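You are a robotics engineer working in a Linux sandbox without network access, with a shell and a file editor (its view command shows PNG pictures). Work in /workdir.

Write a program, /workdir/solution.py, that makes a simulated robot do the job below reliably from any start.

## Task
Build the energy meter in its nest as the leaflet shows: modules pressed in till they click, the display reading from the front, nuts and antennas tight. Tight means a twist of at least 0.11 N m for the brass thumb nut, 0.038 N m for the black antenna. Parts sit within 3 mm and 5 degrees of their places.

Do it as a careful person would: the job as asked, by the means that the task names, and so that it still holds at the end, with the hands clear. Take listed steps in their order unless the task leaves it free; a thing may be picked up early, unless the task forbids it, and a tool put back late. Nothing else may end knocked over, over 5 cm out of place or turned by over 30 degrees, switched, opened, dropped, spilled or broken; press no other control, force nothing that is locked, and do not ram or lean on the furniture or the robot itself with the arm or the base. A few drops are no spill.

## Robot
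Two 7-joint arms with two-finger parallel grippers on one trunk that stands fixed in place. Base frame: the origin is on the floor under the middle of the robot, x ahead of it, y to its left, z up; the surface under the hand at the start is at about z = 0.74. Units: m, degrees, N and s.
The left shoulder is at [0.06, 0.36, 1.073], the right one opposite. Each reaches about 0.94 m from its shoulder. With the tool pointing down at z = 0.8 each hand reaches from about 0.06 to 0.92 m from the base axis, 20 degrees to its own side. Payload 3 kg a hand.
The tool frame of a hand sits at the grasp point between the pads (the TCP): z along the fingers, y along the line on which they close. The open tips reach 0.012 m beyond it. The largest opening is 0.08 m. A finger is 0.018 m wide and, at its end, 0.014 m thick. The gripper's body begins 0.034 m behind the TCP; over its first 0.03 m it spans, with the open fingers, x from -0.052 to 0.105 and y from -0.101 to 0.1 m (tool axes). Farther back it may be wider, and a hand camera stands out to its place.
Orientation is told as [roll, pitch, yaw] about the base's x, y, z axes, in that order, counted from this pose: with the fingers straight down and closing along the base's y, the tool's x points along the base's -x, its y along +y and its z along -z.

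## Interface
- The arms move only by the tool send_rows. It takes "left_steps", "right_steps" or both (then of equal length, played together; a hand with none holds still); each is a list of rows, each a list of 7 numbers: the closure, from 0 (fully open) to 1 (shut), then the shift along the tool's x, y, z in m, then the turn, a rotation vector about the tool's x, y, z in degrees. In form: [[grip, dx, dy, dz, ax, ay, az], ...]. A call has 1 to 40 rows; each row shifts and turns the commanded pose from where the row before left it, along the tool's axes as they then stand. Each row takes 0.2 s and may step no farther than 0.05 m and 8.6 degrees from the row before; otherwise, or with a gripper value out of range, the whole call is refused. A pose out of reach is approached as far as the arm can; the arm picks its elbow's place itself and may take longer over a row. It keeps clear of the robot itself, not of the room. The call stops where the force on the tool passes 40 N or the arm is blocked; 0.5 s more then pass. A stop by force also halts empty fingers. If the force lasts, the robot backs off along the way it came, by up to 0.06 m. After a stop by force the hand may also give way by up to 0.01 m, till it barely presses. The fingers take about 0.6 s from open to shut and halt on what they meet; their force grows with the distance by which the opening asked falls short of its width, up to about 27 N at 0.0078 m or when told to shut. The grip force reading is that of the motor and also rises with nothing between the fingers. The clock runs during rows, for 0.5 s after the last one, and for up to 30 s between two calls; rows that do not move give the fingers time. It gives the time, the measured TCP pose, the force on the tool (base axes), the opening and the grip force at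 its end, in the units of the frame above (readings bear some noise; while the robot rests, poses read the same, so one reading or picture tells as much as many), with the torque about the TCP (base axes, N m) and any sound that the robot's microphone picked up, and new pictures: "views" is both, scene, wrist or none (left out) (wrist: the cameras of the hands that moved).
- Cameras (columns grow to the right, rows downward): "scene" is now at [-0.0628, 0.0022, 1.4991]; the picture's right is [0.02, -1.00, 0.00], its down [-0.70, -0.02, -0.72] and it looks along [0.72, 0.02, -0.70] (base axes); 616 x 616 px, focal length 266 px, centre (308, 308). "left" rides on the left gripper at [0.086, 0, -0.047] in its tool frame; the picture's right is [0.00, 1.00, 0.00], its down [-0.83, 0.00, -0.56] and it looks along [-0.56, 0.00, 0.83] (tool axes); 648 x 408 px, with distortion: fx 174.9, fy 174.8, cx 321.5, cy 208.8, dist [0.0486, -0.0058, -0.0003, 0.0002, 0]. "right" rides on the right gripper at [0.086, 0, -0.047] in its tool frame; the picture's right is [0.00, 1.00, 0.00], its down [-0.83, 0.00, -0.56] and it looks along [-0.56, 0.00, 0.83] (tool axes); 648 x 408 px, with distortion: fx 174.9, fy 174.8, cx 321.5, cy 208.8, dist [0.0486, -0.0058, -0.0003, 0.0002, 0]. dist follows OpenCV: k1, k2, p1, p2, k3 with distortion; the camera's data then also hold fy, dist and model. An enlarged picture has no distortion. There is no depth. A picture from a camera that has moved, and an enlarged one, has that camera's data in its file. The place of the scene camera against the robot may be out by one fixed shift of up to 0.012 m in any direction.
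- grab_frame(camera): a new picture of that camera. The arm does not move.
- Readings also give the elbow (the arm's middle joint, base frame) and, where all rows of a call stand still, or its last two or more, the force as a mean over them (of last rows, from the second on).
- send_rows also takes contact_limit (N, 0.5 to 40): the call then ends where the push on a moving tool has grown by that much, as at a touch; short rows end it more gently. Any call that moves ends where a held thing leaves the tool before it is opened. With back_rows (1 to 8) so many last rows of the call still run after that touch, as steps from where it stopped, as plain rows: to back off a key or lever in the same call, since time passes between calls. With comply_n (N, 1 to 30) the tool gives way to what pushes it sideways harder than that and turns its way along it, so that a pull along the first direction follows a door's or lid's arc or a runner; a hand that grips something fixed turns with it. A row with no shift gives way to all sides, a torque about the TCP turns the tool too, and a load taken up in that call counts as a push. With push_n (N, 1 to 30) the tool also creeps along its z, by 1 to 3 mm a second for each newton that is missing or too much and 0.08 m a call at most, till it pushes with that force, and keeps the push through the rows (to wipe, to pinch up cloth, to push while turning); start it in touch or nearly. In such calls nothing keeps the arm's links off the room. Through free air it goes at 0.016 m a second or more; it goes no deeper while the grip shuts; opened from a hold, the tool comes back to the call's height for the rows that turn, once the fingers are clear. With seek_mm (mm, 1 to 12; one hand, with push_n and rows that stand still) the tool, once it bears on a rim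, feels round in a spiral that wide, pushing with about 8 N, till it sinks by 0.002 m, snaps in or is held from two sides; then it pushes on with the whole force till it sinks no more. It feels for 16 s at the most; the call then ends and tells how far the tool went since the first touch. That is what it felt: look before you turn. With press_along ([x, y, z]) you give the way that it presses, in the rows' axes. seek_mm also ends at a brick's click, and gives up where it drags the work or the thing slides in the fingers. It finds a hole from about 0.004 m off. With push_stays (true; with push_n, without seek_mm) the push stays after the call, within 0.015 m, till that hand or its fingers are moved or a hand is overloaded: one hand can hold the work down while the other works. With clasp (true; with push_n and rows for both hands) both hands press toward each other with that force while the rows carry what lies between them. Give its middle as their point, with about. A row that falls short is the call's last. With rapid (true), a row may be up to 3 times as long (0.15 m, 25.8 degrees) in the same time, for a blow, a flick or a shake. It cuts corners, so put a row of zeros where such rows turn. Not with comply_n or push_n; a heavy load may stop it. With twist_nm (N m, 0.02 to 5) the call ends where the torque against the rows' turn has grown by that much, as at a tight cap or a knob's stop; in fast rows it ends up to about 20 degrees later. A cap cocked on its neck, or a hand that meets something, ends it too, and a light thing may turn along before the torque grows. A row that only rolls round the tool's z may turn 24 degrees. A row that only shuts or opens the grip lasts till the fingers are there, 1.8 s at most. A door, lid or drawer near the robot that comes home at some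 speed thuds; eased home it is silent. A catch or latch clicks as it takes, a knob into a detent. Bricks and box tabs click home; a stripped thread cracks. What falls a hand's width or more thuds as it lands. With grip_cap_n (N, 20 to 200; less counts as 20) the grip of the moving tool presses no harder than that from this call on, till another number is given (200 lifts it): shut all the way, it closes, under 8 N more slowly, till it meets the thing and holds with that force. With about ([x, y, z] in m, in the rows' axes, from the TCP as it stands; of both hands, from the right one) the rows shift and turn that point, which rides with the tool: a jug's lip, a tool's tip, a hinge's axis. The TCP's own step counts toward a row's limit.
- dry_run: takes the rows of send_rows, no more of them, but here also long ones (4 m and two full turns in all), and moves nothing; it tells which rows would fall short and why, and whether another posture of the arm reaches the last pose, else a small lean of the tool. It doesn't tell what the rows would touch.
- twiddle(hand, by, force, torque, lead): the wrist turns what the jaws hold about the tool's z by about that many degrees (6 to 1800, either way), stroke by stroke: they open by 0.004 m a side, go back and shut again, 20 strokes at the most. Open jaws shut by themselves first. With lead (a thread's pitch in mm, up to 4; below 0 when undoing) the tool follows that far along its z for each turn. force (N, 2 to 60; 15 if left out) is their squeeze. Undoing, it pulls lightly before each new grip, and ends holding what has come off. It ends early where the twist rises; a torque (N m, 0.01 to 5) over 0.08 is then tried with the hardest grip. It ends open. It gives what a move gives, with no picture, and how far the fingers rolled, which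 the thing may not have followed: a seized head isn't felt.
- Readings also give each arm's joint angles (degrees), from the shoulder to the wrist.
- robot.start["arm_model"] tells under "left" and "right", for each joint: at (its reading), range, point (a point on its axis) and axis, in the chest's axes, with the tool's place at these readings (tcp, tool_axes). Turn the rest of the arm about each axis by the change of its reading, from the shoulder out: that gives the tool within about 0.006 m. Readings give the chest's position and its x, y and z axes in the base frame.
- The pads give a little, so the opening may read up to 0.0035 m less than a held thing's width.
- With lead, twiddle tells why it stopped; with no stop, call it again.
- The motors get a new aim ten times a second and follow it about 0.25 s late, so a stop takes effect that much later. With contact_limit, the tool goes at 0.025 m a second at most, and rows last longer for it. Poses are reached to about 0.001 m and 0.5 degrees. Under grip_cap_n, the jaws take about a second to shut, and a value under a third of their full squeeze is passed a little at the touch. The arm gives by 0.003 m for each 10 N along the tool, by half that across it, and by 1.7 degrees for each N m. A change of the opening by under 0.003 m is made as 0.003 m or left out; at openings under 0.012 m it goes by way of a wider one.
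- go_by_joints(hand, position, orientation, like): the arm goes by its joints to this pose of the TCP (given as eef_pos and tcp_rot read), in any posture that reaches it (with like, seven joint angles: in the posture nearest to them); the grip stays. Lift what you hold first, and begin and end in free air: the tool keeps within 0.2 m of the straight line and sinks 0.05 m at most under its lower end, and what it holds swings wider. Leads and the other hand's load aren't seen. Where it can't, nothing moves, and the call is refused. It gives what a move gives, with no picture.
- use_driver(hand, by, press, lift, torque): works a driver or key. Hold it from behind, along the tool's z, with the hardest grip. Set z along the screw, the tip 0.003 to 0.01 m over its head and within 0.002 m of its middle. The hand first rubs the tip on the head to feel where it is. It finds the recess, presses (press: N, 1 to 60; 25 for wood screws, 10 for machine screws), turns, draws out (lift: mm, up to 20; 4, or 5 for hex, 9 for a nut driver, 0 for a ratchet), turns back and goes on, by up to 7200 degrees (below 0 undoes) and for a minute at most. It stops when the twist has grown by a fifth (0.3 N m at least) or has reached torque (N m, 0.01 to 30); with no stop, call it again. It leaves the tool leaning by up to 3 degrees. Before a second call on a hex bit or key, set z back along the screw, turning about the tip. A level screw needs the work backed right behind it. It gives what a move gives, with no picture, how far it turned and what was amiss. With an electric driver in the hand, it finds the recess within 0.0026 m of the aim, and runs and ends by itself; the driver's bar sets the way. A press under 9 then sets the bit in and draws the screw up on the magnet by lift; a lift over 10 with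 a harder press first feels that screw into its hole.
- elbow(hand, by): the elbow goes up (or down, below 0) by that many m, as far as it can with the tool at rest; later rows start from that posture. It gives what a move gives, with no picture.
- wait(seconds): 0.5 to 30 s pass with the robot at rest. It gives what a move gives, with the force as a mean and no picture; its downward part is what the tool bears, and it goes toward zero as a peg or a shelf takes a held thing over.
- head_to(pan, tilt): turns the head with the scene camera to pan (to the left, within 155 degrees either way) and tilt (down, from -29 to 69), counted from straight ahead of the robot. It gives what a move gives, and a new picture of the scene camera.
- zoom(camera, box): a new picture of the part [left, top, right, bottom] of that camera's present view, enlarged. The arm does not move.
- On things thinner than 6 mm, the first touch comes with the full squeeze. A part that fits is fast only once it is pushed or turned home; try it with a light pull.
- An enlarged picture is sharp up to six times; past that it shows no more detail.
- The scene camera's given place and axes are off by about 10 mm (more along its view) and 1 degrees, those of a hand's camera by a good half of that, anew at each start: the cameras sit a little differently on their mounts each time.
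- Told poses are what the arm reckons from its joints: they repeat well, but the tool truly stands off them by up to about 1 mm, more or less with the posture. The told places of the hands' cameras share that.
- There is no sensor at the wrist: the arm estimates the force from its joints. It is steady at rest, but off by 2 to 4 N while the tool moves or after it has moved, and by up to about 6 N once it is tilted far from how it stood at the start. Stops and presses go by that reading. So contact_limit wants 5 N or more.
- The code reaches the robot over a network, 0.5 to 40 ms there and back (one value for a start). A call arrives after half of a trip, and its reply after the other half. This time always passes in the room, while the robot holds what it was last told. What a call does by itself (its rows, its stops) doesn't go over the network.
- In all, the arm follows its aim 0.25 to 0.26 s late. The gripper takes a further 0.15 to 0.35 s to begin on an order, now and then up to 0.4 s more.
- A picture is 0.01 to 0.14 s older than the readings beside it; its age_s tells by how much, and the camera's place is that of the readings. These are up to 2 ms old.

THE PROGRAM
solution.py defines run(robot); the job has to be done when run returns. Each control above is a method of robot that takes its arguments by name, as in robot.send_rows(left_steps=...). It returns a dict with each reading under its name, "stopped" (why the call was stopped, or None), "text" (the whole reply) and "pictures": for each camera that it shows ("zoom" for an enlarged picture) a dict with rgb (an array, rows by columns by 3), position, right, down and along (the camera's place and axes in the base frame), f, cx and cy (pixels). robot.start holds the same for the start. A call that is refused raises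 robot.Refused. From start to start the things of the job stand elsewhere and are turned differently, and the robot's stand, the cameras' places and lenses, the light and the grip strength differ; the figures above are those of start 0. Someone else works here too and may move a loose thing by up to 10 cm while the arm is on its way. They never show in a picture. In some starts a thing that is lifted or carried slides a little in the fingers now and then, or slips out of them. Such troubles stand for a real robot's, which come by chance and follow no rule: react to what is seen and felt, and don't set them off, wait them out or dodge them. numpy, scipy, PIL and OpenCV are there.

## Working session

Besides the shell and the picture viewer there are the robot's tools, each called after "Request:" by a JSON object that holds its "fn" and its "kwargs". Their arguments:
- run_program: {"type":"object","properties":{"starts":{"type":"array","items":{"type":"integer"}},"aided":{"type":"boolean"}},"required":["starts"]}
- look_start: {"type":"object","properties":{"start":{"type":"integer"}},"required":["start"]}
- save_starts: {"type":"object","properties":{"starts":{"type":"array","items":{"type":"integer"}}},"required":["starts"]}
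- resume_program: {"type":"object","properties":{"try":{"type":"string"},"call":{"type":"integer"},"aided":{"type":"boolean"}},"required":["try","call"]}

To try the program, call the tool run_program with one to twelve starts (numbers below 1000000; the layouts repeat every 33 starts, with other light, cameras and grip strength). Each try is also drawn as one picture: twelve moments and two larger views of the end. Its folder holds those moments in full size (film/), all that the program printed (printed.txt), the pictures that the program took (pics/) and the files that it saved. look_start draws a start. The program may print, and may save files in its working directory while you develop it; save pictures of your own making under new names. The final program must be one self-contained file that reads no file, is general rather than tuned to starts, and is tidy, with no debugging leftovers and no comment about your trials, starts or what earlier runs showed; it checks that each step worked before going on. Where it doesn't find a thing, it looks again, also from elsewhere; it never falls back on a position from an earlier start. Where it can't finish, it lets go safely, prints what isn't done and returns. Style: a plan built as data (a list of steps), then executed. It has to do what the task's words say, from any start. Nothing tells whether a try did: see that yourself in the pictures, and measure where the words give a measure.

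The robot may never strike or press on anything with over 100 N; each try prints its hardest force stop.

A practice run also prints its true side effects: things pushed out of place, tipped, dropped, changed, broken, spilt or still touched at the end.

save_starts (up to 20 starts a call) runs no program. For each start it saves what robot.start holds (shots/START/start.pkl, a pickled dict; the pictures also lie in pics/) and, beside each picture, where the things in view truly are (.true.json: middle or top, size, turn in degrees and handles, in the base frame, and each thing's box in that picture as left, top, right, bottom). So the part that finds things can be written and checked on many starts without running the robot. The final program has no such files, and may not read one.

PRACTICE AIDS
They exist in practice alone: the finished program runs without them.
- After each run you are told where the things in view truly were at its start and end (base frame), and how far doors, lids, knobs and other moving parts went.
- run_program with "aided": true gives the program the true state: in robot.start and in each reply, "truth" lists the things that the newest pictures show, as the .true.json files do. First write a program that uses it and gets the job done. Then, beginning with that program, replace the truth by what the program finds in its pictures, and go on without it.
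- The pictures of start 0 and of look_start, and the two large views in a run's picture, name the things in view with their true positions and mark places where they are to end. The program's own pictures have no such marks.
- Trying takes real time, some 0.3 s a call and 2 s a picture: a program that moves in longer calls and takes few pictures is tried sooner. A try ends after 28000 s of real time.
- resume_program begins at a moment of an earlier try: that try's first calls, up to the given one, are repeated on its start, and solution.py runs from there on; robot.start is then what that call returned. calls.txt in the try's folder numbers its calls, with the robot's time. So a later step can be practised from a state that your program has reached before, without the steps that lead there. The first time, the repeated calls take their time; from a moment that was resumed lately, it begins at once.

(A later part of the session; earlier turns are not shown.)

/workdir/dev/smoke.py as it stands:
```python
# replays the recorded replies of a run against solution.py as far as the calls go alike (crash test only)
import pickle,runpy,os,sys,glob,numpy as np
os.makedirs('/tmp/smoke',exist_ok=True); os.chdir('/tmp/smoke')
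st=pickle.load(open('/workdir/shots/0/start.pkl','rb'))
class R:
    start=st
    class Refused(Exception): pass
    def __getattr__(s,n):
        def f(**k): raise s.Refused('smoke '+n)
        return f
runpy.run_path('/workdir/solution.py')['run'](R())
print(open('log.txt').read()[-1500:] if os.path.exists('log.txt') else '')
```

Request:
{"fn": "run_program", "kwargs": {"starts": [3,2,4,6,1,7], "aided": true}}

```text
start 3: the program ran to its end; ended at 2131 s after 794 calls; force stops 0; side effects: em antenna is still touched; picture: runs/021_start3/film.png
truly, at the start (base frame, m): green power board middle [0.736, 0.371, 0.765], turned -93.0 degrees; purple logic board middle [0.647, 0.32, 0.763], turned -90.0 degrees; white meter cover middle [0.515, 0.207, 0.753], turned 139.0 degrees; cream spacer middle [0.835, -0.201, 0.752], turned -120.0 degrees; cream spacer middle [0.396, -0.195, 0.752], turned -133.0 degrees; cream spacer middle [0.817, -0.244, 0.752], turned 87.0 degrees; cream spacer middle [0.65, -0.258, 0.76], turned -71.0 degrees; black supply module middle [0.747, -0.075, 0.756], turned -90.0 degrees; blue transformer middle [0.594, -0.133, 0.755], turned 104.0 degrees; blue transformer middle [0.634, -0.214, 0.755], turned -177.0 degrees; blue transformer middle [0.782, -0.196, 0.755], turned 10.0 degrees; display module middle [0.68, -0.095, 0.754], turned -90.0 degrees; brown radio module middle [0.691, -0.179, 0.754], turned 162.0 degrees; brass thumb nut middle [0.56, -0.065, 0.754], turned -90.0 degrees; brass thumb nut middle [0.56, -0.117, 0.754], turned -90.0 degrees; brass thumb nut middle [0.56, -0.169, 0.754], turned -90.0 degrees
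truly, at the end (base frame, m): green power board middle [0.645, 0.089, 0.77], turned -90.0 degrees; purple logic board middle [0.645, 0.089, 0.794], turned -90.0 degrees; white meter cover middle [0.645, 0.104, 0.798], turned -90.0 degrees; cream spacer middle [0.666, 0.169, 0.776], turned -131.0 degrees; cream spacer middle [0.624, 0.039, 0.775], turned 109.0 degrees; cream spacer middle [0.666, 0.039, 0.776], turned -94.0 degrees; cream spacer middle [0.624, 0.169, 0.776], turned 146.0 degrees; black supply module middle [0.645, 0.143, 0.772], turned -90.0 degrees; blue transformer middle [0.645, 0.063, 0.773], turned -90.0 degrees; blue transformer middle [0.645, 0.111, 0.773], turned 90.0 degrees; blue transformer middle [0.645, 0.087, 0.773], turned -90.0 degrees; display module middle [0.645, 0.137, 0.796], turned -90.0 degrees; brown radio module middle [0.645, 0.067, 0.796], turned -90.0 degrees; brass thumb nut middle [0.665, 0.169, 0.814], turned -144.0 degrees; brass thumb nut middle [0.623, 0.169, 0.814], turned -114.0 degrees; brass thumb nut middle [0.665, 0.039, 0.814], turned -9.0 degrees
lay power board: the power board has been moved
lay power board: the power board has turned in the fingers
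press transformer: the transformer has been moved

start 2: the program ran to its end; ended at 152 s after 84 calls; force stops 0; side effects: none; picture: runs/021_start2/film.png
truly, at the start (base frame, m): green power board middle [0.785, 0.22, 0.765], turned -90.0 degrees; purple logic board middle [0.604, 0.245, 0.754], turned -32.0 degrees; white meter cover middle [0.544, 0.042, 0.753], turned 46.0 degrees; cream spacer middle [0.429, -0.258, 0.752], turned 32.0 degrees; cream spacer middle [0.716, -0.301, 0.76], turned -115.0 degrees; cream spacer middle [0.654, -0.176, 0.76], turned 89.0 degrees; cream spacer middle [0.862, -0.291, 0.752], turned 99.0 degrees; black supply module middle [0.797, -0.175, 0.756], turned -90.0 degrees; blue transformer middle [0.65, -0.308, 0.755], turned -56.0 degrees; blue transformer middle [0.622, -0.375, 0.747], turned -49.0 degrees; blue transformer middle [0.684, -0.353, 0.755], turned -96.0 degrees; display module middle [0.73, -0.195, 0.754], turned -90.0 degrees; brown radio module middle [0.747, -0.257, 0.754], turned 115.0 degrees; brass thumb nut middle [0.61, -0.165, 0.754], turned -90.0 degrees; brass thumb nut middle [0.61, -0.217, 0.754], turned -90.0 degrees; brass thumb nut middle [0.61, -0.269, 0.754], turned -90.0 degrees
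truly, at the end (base frame, m): green power board middle [0.785, 0.22, 0.765], turned -90.0 degrees; purple logic board middle [0.604, 0.245, 0.754], turned -32.0 degrees; white meter cover middle [0.544, 0.042, 0.753], turned 46.0 degrees; cream spacer middle [0.429, -0.258, 0.752], turned 32.0 degrees; cream spacer middle [0.716, -0.301, 0.76], turned -115.0 degrees; cream spacer middle [0.654, -0.176, 0.76], turned 89.0 degrees; cream spacer middle [0.862, -0.291, 0.752], turned 99.0 degrees; black supply module middle [0.797, -0.175, 0.756], turned -90.0 degrees; blue transformer middle [0.65, -0.308, 0.755], turned -56.0 degrees; blue transformer middle [0.622, -0.375, 0.747], turned -49.0 degrees; blue transformer middle [0.684, -0.353, 0.755], turned -96.0 degrees; display module middle [0.73, -0.195, 0.754], turned -90.0 degrees; brown radio module middle [0.747, -0.257, 0.754], turned 115.0 degrees; brass thumb nut middle [0.61, -0.165, 0.754], turned -90.0 degrees; brass thumb nut middle [0.61, -0.217, 0.754], turned -90.0 degrees; brass thumb nut middle [0.61, -0.269, 0.754], turned -90.0 degrees
set aside antenna: min() iterable argument is empty
set aside antenna: min() iterable argument is empty
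set aside antenna: min() iterable argument is empty
set aside antenna: min() iterable argument is empty
set aside antenna: min() iterable argument is empty
set aside antenna: min() iterable argument is empty
set aside antenna: min() iterable argument is empty

start 4: the program ran to its end; ended at 125 s after 67 calls; force stops 0; side effects: none; picture: runs/021_start4/film.png
truly, at the start (base frame, m): green power board middle [0.604, 0.259, 0.762], turned -2.0 degrees; purple logic board middle [0.583, 0.338, 0.76], turned 1.0 degrees; white meter cover middle [0.47, 0.156, 0.753], turned -172.0 degrees; cream spacer middle [0.626, -0.25, 0.76], turned -156.0 degrees; cream spacer middle [0.806, -0.098, 0.752], turned -169.0 degrees; cream spacer middle [0.838, -0.164, 0.752], turned -152.0 degrees; cream spacer middle [0.816, -0.213, 0.752], turned -63.0 degrees; black supply module middle [0.726, -0.084, 0.756], turned 176.0 degrees; blue transformer middle [0.734, -0.233, 0.755], turned -107.0 degrees; blue transformer middle [0.612, -0.089, 0.755], turned 61.0 degrees; blue transformer middle [0.877, -0.163, 0.747], turned -9.0 degrees; display module middle [0.68, -0.095, 0.754], turned -90.0 degrees; brown radio module middle [0.68, -0.165, 0.754], turned -90.0 degrees; brass thumb nut middle [0.56, -0.065, 0.754], turned -90.0 degrees; brass thumb nut middle [0.56, -0.117, 0.754], turned -90.0 degrees; brass thumb nut middle [0.56, -0.169, 0.754], turned -90.0 degrees
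truly, at the end (base frame, m): green power board middle [0.604, 0.259, 0.762], turned -2.0 degrees; purple logic board middle [0.583, 0.338, 0.76], turned 1.0 degrees; white meter cover middle [0.47, 0.156, 0.753], turned -172.0 degrees; cream spacer middle [0.626, -0.25, 0.76], turned -156.0 degrees; cream spacer middle [0.806, -0.098, 0.752], turned -169.0 degrees; cream spacer middle [0.838, -0.164, 0.752], turned -152.0 degrees; cream spacer middle [0.816, -0.213, 0.752], turned -63.0 degrees; black supply module middle [0.726, -0.084, 0.756], turned 176.0 degrees; blue transformer middle [0.734, -0.233, 0.755], turned -107.0 degrees; blue transformer middle [0.612, -0.089, 0.755], turned 61.0 degrees; blue transformer middle [0.877, -0.163, 0.747], turned -9.0 degrees; display module middle [0.68, -0.095, 0.754], turned -90.0 degrees; brown radio module middle [0.68, -0.165, 0.754], turned -90.0 degrees; brass thumb nut middle [0.56, -0.065, 0.754], turned -90.0 degrees; brass thumb nut middle [0.56, -0.117, 0.754], turned -90.0 degrees; brass thumb nut middle [0.56, -0.169, 0.754], turned -90.0 degrees
set aside antenna: min() iterable argument is empty
set aside antenna: min() iterable argument is empty
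set aside antenna: min() iterable argument is empty
set aside antenna: min() iterable argument is empty
set aside antenna: min() iterable argument is empty
set aside antenna: min() iterable argument is empty
set aside antenna: min() iterable argument is empty

start 6: the program ran to its end; ended at 162 s after 87 calls; force stops 0; side effects: none; picture: runs/021_start6/film.png
truly, at the start (base frame, m): green power board middle [0.573, 0.306, 0.756], turned 47.0 degrees; purple logic board middle [0.785, 0.281, 0.763], turned -115.0 degrees; white meter cover middle [0.563, 0.023, 0.753], turned 113.0 degrees; cream spacer middle [0.505, -0.123, 0.752], turned 164.0 degrees; cream spacer middle [0.438, -0.272, 0.752], turned 174.0 degrees; cream spacer middle [0.846, 0.033, 0.752], turned 38.0 degrees; cream spacer middle [0.867, -0.263, 0.752], turned -29.0 degrees; black supply module middle [0.797, -0.125, 0.756], turned -90.0 degrees; blue transformer middle [0.797, -0.09, 0.755], turned 166.0 degrees; blue transformer middle [0.701, -0.191, 0.755], turned 1.0 degrees; blue transformer middle [0.827, -0.045, 0.755], turned 17.0 degrees; display module middle [0.73, -0.145, 0.754], turned -90.0 degrees; brown radio module middle [0.743, -0.203, 0.754], turned -52.0 degrees; brass thumb nut middle [0.61, -0.115, 0.754], turned -90.0 degrees; brass thumb nut middle [0.63, -0.173, 0.754], turned -171.0 degrees; brass thumb nut middle [0.61, -0.219, 0.754], turned -90.0 degrees
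truly, at the end (base frame, m): green power board middle [0.573, 0.306, 0.756], turned 47.0 degrees; purple logic board middle [0.785, 0.281, 0.763], turned -115.0 degrees; white meter cover middle [0.563, 0.023, 0.753], turned 113.0 degrees; cream spacer middle [0.505, -0.123, 0.752], turned 164.0 degrees; cream spacer middle [0.438, -0.272, 0.752], turned 174.0 degrees; cream spacer middle [0.846, 0.033, 0.752], turned 38.0 degrees; cream spacer middle [0.867, -0.263, 0.752], turned -29.0 degrees; black supply module middle [0.797, -0.125, 0.756], turned -90.0 degrees; blue transformer middle [0.797, -0.09, 0.755], turned 166.0 degrees; blue transformer middle [0.701, -0.191, 0.755], turned 1.0 degrees; blue transformer middle [0.827, -0.045, 0.755], turned 17.0 degrees; display module middle [0.73, -0.145, 0.754], turned -90.0 degrees; brown radio module middle [0.743, -0.203, 0.754], turned -52.0 degrees; brass thumb nut middle [0.61, -0.115, 0.754], turned -90.0 degrees; brass thumb nut middle [0.63, -0.173, 0.754], turned -171.0 degrees; brass thumb nut middle [0.61, -0.219, 0.754], turned -90.0 degrees
set aside antenna: min() iterable argument is empty
set aside antenna: min() iterable argument is empty
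set aside antenna: min() iterable argument is empty
set aside antenna: min() iterable argument is empty
set aside antenna: min() iterable argument is empty
set aside antenna: min() iterable argument is empty
set aside antenna: min() iterable argument is empty

start 1: the program ran to its end; ended at 43 s after 35 calls; force stops 0; side effects: none; picture: runs/021_start1/film.png
truly, at the start (base frame, m): green power board middle [0.499, 0.175, 0.754], turned -142.0 degrees; purple logic board middle [0.569, 0.392, 0.759], turned -27.0 degrees; white meter cover middle [0.446, 0.001, 0.749], turned 99.0 degrees; cream spacer middle [0.8, 0.104, 0.752], turned 51.0 degrees; cream spacer middle [0.674, -0.17, 0.76], turned 63.0 degrees; cream spacer middle [0.448, -0.11, 0.752], turned -143.0 degrees; cream spacer middle [0.637, -0.057, 0.76], turned -17.0 degrees; black supply module middle [0.747, -0.025, 0.756], turned -90.0 degrees; blue transformer middle [0.771, 0.067, 0.755], turned -98.0 degrees; blue transformer middle [0.754, -0.166, 0.755], turned -105.0 degrees; blue transformer middle [0.855, -0.148, 0.747], turned 61.0 degrees; display module middle [0.678, -0.033, 0.754], turned 81.0 degrees; brown radio module middle [0.68, -0.115, 0.754], turned -90.0 degrees; brass thumb nut middle [0.56, -0.015, 0.754], turned -90.0 degrees; brass thumb nut middle [0.547, -0.052, 0.754], turned 65.0 degrees; brass thumb nut middle [0.56, -0.119, 0.754], turned -90.0 degrees
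truly, at the end (base frame, m): green power board middle [0.499, 0.175, 0.754], turned -142.0 degrees; purple logic board middle [0.569, 0.392, 0.759], turned -27.0 degrees; white meter cover middle [0.446, 0.001, 0.749], turned 99.0 degrees; cream spacer middle [0.8, 0.104, 0.752], turned 51.0 degrees; cream spacer middle [0.674, -0.17, 0.76], turned 63.0 degrees; cream spacer middle [0.448, -0.11, 0.752], turned -143.0 degrees; cream spacer middle [0.637, -0.057, 0.76], turned -17.0 degrees; black supply module middle [0.747, -0.025, 0.756], turned -90.0 degrees; blue transformer middle [0.771, 0.067, 0.755], turned -98.0 degrees; blue transformer middle [0.754, -0.166, 0.755], turned -105.0 degrees; blue transformer middle [0.855, -0.148, 0.747], turned 61.0 degrees; display module middle [0.678, -0.033, 0.754], turned 81.0 degrees; brown radio module middle [0.68, -0.115, 0.754], turned -90.0 degrees; brass thumb nut middle [0.56, -0.015, 0.754], turned -90.0 degrees; brass thumb nut middle [0.547, -0.052, 0.754], turned 65.0 degrees; brass thumb nut middle [0.56, -0.119, 0.754], turned -90.0 degrees
set aside antenna: min() iterable argument is empty
set aside antenna: min() iterable argument is empty
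set aside antenna: min() iterable argument is empty
set aside antenna: min() iterable argument is empty
set aside antenna: min() iterable argument is empty
set aside antenna: min() iterable argument is empty
set aside antenna: min() iterable argument is empty

start 7: the program ran to its end; ended at 43 s after 35 calls; force stops 0; side effects: none; picture: runs/021_start7/film.png
truly, at the start (base frame, m): green power board middle [0.69, 0.391, 0.765], turned 94.0 degrees; purple logic board middle [0.532, 0.425, 0.754], turned -54.0 degrees; white meter cover middle [0.447, 0.15, 0.749], turned 107.0 degrees; cream spacer middle [0.813, -0.221, 0.752], turned 69.0 degrees; cream spacer middle [0.417, -0.105, 0.752], turned 68.0 degrees; cream spacer middle [0.416, -0.023, 0.752], turned 77.0 degrees; cream spacer middle [0.781, -0.204, 0.76], turned 143.0 degrees; black supply module middle [0.747, -0.025, 0.756], turned -90.0 degrees; blue transformer middle [0.536, -0.217, 0.753], turned -90.0 degrees; blue transformer middle [0.758, 0.014, 0.755], turned -105.0 degrees; blue transformer middle [0.85, -0.114, 0.747], turned 60.0 degrees; display module middle [0.68, -0.045, 0.754], turned -90.0 degrees; brown radio module middle [0.68, -0.115, 0.754], turned -90.0 degrees; brass thumb nut middle [0.56, -0.015, 0.754], turned -90.0 degrees; brass thumb nut middle [0.574, -0.07, 0.754], turned -72.0 degrees; brass thumb nut middle [0.56, -0.119, 0.754], turned -90.0 degrees
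truly, at the end (base frame, m): green power board middle [0.69, 0.391, 0.765], turned 94.0 degrees; purple logic board middle [0.532, 0.425, 0.754], turned -54.0 degrees; white meter cover middle [0.447, 0.15, 0.749], turned 107.0 degrees; cream spacer middle [0.813, -0.221, 0.752], turned 69.0 degrees; cream spacer middle [0.417, -0.105, 0.752], turned 68.0 degrees; cream spacer middle [0.416, -0.023, 0.752], turned 77.0 degrees; cream spacer middle [0.781, -0.204, 0.76], turned 143.0 degrees; black supply module middle [0.747, -0.025, 0.756], turned -90.0 degrees; blue transformer middle [0.536, -0.217, 0.753], turned -90.0 degrees; blue transformer middle [0.758, 0.014, 0.755], turned -105.0 degrees; blue transformer middle [0.85, -0.114, 0.747], turned 60.0 degrees; display module middle [0.68, -0.045, 0.754], turned -90.0 degrees; brown radio module middle [0.68, -0.115, 0.754], turned -90.0 degrees; brass thumb nut middle [0.56, -0.015, 0.754], turned -90.0 degrees; brass thumb nut middle [0.574, -0.07, 0.754], turned -72.0 degrees; brass thumb nut middle [0.56, -0.119, 0.754], turned -90.0 degrees
set aside antenna: min() iterable argument is empty
set aside antenna: min() iterable argument is empty
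set aside antenna: min() iterable argument is empty
set aside antenna: min() iterable argument is empty
set aside antenna: min() iterable argument is empty
set aside antenna: min() iterable argument is empty
set aside antenna: min() iterable argument is empty
```

```bash
cd /workdir/dev; ls; wc -l src/*
```

```text
all.sh
ba.py
ba0.pkl
ba2.py
ba_tmp.pkl
base0.py
build.sh
calls.py
d_all.py
d_cal.py
d_collect.py
d_el.py
d_exp.py
d_first.py
d_reach.py
d_res.py
dv.py
ed.py
ef.py
fq.pkl
geo.py
jn.py
lay.py
lg
lib.py
m1.py
m2.py
m3.py
m4.py
m5.py
m6.py
m7.py
m8.py
mont.py
ov.py
p
rec.py
res.sh
smoke.py
src
st.py
t_bias.py
t_close.py
t_col.py
t_flip.py
t_loc.py
t_mark.py
t_mk.py
t_plan.py
t_ref.py
t_survey.py
t_sz.py
t_sz2.py
  100 src/10_frames.py
   44 src/15_solids.py
  249 src/20_pictures.py
  245 src/30_arm.py
  168 src/40_parts.py
   63 src/45_bench.py
  228 src/50_finding.py
  169 src/60_planning.py
  247 src/70_workplace.py
  298 src/80_job.py
 1811 total
```

```bash
cd /workdir/dev; cat lg; cat all.sh; cat res.sh; cat build.sh; cat rec.py; cat st.py; ls /workdir; ls /workdir/tries 2>/dev/null | tail -20
```

```text
#!/bin/bash
# lg RUN [N] [grep -v pattern]
grep -v "${3:-  mark\|refine\|elbow}" /workdir/runs/$1/log.txt | grep -v '^    \|^  File' | cut -c1-330 | tail -${2:-40}
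#!/bin/bash
# all.sh J MIN [driver]: whole tries up to step J that end MIN minutes from now
cd /workdir/dev; sed "s/@J@/$1/" ${3:-d_all.py} > /tmp/drv.py; MIN=$2 ./build.sh /tmp/drv.py; python3 smoke.py 2>&1 | grep -v '^!!\| !! \|smoke' | tail -5; date
#!/bin/bash
# res.sh RUN I J [driver]: build a program that resumes at step I of RUN and stops before J
cd /workdir/dev; sed "s/@RUN@/$1/; s/@I@/$2/g; s/@J@/$3/" ${4:-d_res.py} > /tmp/drv.py; ./build.sh /tmp/drv.py; grep "SNAP $2 " ../runs/$1/log.txt
#!/bin/bash
# usage: build.sh [driver.py]  -> /workdir/solution.py and dev/lib.py
cd /workdir/dev; cat src/*.py > lib.py
if [ -n "$1" ]; then cat lib.py rec.py "$1" | sed "s/@END@/$(( $(date +%s) + 60*${MIN:-80} ))/" > ../solution.py; else cp lib.py ../solution.py; fi
python3 -m py_compile ../solution.py && rm -rf ../__pycache__


# ---- dev recorder
import pickle as _pk, sys as _sys, time as _time, traceback as _tb, os as _os, functools as _ft
np.set_printoptions(precision=2,suppress=True,linewidth=200)
_log=open('log.txt','w',buffering=1); _t0=_time.time(); _R=[None]
_print=print
def L(*a): _print('%4d %4.0fs'%(_R[0].n if _R[0] else 0,_time.time()-_t0),*a,file=_log)
def D(T): return f'{T[:3,3].round(1)} y{heading(T):.1f} t{angle(T[:3,2],UP):.1f}'
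def DT(T): return f'{T[:3,3].round(1)} {tool_angles(T).round(1)}'
_LIMIT=@END@; _ts=[_time.time()]
class _Out(BaseException): pass
class Rec:
    def __init__(s,robot):
        s._r=robot; s.start=robot.start; s.Refused=robot.Refused; s.n=0; s.f=open('calls.pkl','wb'); s.k=0; _R[0]=s
        _pk.dump(('start',{},s._slim(robot.start)),s.f)
    def _slim(s,r):
        r=dict(r); r['pictures']={k:{a:b for a,b in p.items() if a!='rgb'} for k,p in (r.get('pictures') or {}).items()}; return r
    def __getattr__(s,name):
        def call(**kw):
            s.n+=1
            if _time.time()>_LIMIT or _time.time()-_ts[0]>1100: L('!! TIME'); raise _Out()
            r=getattr(s._r,name)(**kw); _pk.dump((name,kw,s._slim(r)),s.f); s.f.flush()
            h=kw.get('hand') or ('left' if 'left_steps' in kw else 'right' if 'right_steps' in kw else None)
            odd=[l for l in r['text'].split('\n') if l and not l.startswith(('clock','left_','right_','left joints','right joints','chest','head pan','truth'))]
            opts={k:v for k,v in kw.items() if not k.endswith('_steps')}
            if name=='elbow': L('   . elbow',h,r[h+'_joint angles'])
            elif name!='zoom' and h and (odd or opts and opts!={'contact_limit':9} or r['stopped']):
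                L('   .',name,opts,np.array(r[h+'_eef_pos'])*1000,'F',r[h+'_contact_force'],'gap %.1f'%(r[h+'_finger_gap']*1000),'|'.join(odd).replace('the force on the tool changed by as much as was asked','touch').split('; the commanded')[0][:500])
            elif name=='wait' and odd: L('   . wait','|'.join(odd)[:300])
            return r
        return call
def keep(name,view,**more):
    d={k:v for k,v in vars(view).items() if k in ('pose','f','centre','screen','tool')}
    d['rgb']=cv2.imencode('.jpg',np.clip(view.rgb*200,0,255).round().astype(np.uint8),[1,97,cv2.IMWRITE_JPEG_SAMPLING_FACTOR,0x111111])[1]; d['white']=200; d.update(more); _pk.dump(d,open(name+'.view','wb'))
def _nm(v):
    if not hasattr(v,'name'): v.name='v%04d'%_R[0].n; _R[0].k+=1; v.name+='' if not _os.path.exists(v.name+'.view') else '_%d'%_R[0].k; keep(v.name,v)
    return v.name
_fits=open('fits.pkl','wb')
def _rec(tag,kind,views,pose,**more):
    _pk.dump(dict(tag=tag,kind=kind,views=[_nm(v) for v in views],pose=pose,n=_R[0].n,screens=[v.screen.astype('f4') for v in views],**more),_fits); _fits.flush()
def _wrap(owner,name,after):
    f=owner[name] if isinstance(owner,dict) else getattr(owner,name)
    @_ft.wraps(f)
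    def g(*a,**k):
        t=_time.time(); r=f(*a,**k); after(r,_time.time()-t,*a,**k); return r
    if isinstance(owner,dict): owner[name]=g
    else: setattr(owner,name,g)
_G=globals(); _KINDS={k:v for k,v in _G.items() if isinstance(v,Kind)}; _KINDS['PLATED']=MARKED[TRANSFORMER]
_se=seen_edges
def seen_edges(edges):
    f=_se(edges); f.kind=([n for n,k in _KINDS.items() if k.edges is edges]+['BENCH'])[0]; return f
def _kn(kind): return [n for n,k in _KINDS.items() if k is kind][0]
def _fp(r,t,views,edges_in,prior,*a,**k):
    who=_sys._getframe(2).f_code.co_name
    if who in ('locate','refine','fitted','<genexpr>'): return
    kind=getattr(edges_in,'kind',None); ax=k.get('axes',a[2] if len(a)>2 else np.eye(4))
    L('  fit',who,kind,'%.2f'%r.share,D(r.pose),'moved',(r.pose-prior)[:3,3]@ax[:3,:3],rotvec(r.pose@inv(prior))@ax[:3,:3]); _rec(who,kind,views,r.pose,prior=prior,share=r.share)
_wrap(_G,'fit_pose',_fp)
_wrap(_G,'locate',lambda r,t,kind,view,ground,place,reach: (L('  locate',kind.name,'%.2f'%r.share,D(r.pose),'off',r.pose[:3,3]-place),_rec('locate',_kn(kind),[view],r.pose,place=place,bench=ground.bench,share=r.share)))
_wrap(_G,'refine',lambda r,t,kind,view,pose: (L('  '+_sys._getframe(2).f_code.co_name[:8].replace('look_aga','refine'),kind.name,'%.2f'%r.share,D(r.pose),'moved',(r.pose-pose)[:3,3]),_rec('refine',_kn(kind),[view],r.pose,prior=pose,share=r.share)))
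_wrap(_G,'detect',lambda r,t,kind,view,ground,*a: (L('  detect',kind.name,'%.0fs'%t,' '.join('%.2f'%f.share for f in r[:STOCK[kind]+2])),[_rec('detect',_kn(kind),[view],f.pose,bench=ground.bench,share=f.share) for f in r[:STOCK[kind]]]))
_wrap(_G,'plan_move',lambda m,t,*a: L('  plan %.0fs'%t,m.arm.name,DT(a[2]@m.grasp),'>',DT(m.goal@m.grasp),'w',m.width,'last',m.last,'cost %.1f'%m.cost))
_wrap(Part,'read_mark',lambda r,t,p,view: p.kind.mark is not None and L('  mark',[np.round(mark_match(p.kind,view,p.frame@g),2).tolist() for g in p.kind.guises],p.belief))
class _P(_pk.Pickler):
    def persistent_id(s,o): return _kn(o) if isinstance(o,Kind) else 'robot' if isinstance(o,Rec) else None
class _U(_pk.Unpickler):
    def persistent_load(s,i): return _R[0] if i=='robot' else _KINDS[i]
    def find_class(s,m,n): return _G[n] if n in ('Job','Arm','Camera','Part','Move') else super().find_class(m,n)
def _plain(o):
    if isinstance(o,(Job,Arm,Camera,Part,Move)): return o
def snap(job,tag):
    import types
    mod=_sys.modules.setdefault(__name__,types.ModuleType(__name__))
    for n in ('Job','Arm','Camera','Part','Move'): setattr(mod,n,_G[n])
    for c in [job.head]+[a.camera for a in job.arms]: c.lens={k:v for k,v in c.lens.items() if k!='rgb'}
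    for a in job.arms: a.reply=_R[0]._slim(a.reply)
    with open(f'state_{tag}.pkl','wb') as f: _P(f).dump((_R[0].n,job))
    L('SNAP',tag,'call',_R[0].n,'rss',__import__('resource').getrusage(0).ru_maxrss//1024,'cpu %.0f'%_time.process_time())
def unsnap(path):
    n,job=_U(open(path,'rb')).load(); _R[0].n=n
    for a in job.arms: a.read(_R[0].start); a.aim=a.pose.copy(); a.straighten()
    return job

_wrap(_G,'held_pose',lambda r,t,kind,v,q: (L('  hold',kind.name,'%.2f'%r.share,D(r.pose),'moved',(r.pose-q)[:3,3]@v.tool[:3,:3],rotvec(r.pose@inv(q))@v.tool[:3,:3]),_rec('hold',_kn(kind),[v],r.pose,prior=q,share=r.share)))
_wrap(Job,'find_mat',lambda r,t,*a: L('  mat',D(r)))
_wrap(Job,'find_nest',lambda r,t,*a: L('  nest',D(r)))
_wrap(Job,'align',lambda h,t,job,*a: (setattr(job,'home',h),L('  home',DT(h))))
_wrap(Arm,'push',lambda r,t,arm,*a,**k: L('  pushed',arm.pose[:3,3],arm.force,arm.clicked))
def print(*a):
    e=_sys.exc_info()[1]; _print(*a)
    L('!!',*a,'' if e is None or isinstance(e,Trouble) else _tb.format_exc()[-700:].replace('\n','\n!!'))
def steps(job,i0,i1):
    for i,step in list(enumerate(PLAN))[i0:i1]:
        snap(job,i); L('STEP',i,step); _ts[0]=_time.time()
        if not job.carry_out(step): L('!! GAVE UP',i); return False
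    snap(job,min(i1,len(PLAN))); return True
"""load a snapped job offline: from st import *; job=state('020_start6',3)"""
import pickle,lib,numpy as np
from lib import *
np.set_printoptions(precision=2,suppress=True,linewidth=200)
KINDS={k:v for k,v in vars(lib).items() if isinstance(v,Kind)}; KINDS['PLATED']=MARKED[TRANSFORMER]
class U(pickle.Unpickler):
    def persistent_load(s,i): return None if i=='robot' else KINDS[i]
    def find_class(s,m,n): return getattr(lib,n) if n in ('Job','Arm','Camera','Part','Move') else super().find_class(m,n)
def state(run,i): return U(open(f'/workdir/runs/{run}/state_{i}.pkl','rb')).load()[1]
def D(T): return f'{T[:3,3].round(1)} y{heading(T):.1f} t{angle(T[:3,2],UP):.1f}'
def DT(T): return f'{T[:3,3].round(1)} {tool_angles(T).round(1)}'
def why(job,tool,width,but=None):
    ob=job.obstacles(but)
    for name,sol in (('fingers',fingers(width+2*ROOM)),('hand',HAND)):
        c=[clearance((tool@sol)[None],o[None])[0] for o in ob]; i=int(np.argmin(c))
        print('   ',name,'%.1f'%c[i],'ob',i,ob[i][:3,3].round(0),np.linalg.norm(ob[i][:3,:3],axis=0).round(1),end='')
    print('  strain',[round(float(a.strain(tool[None])[0]),2) for a in job.arms])
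dev
pics
runs
shots
solution.py
start0
```

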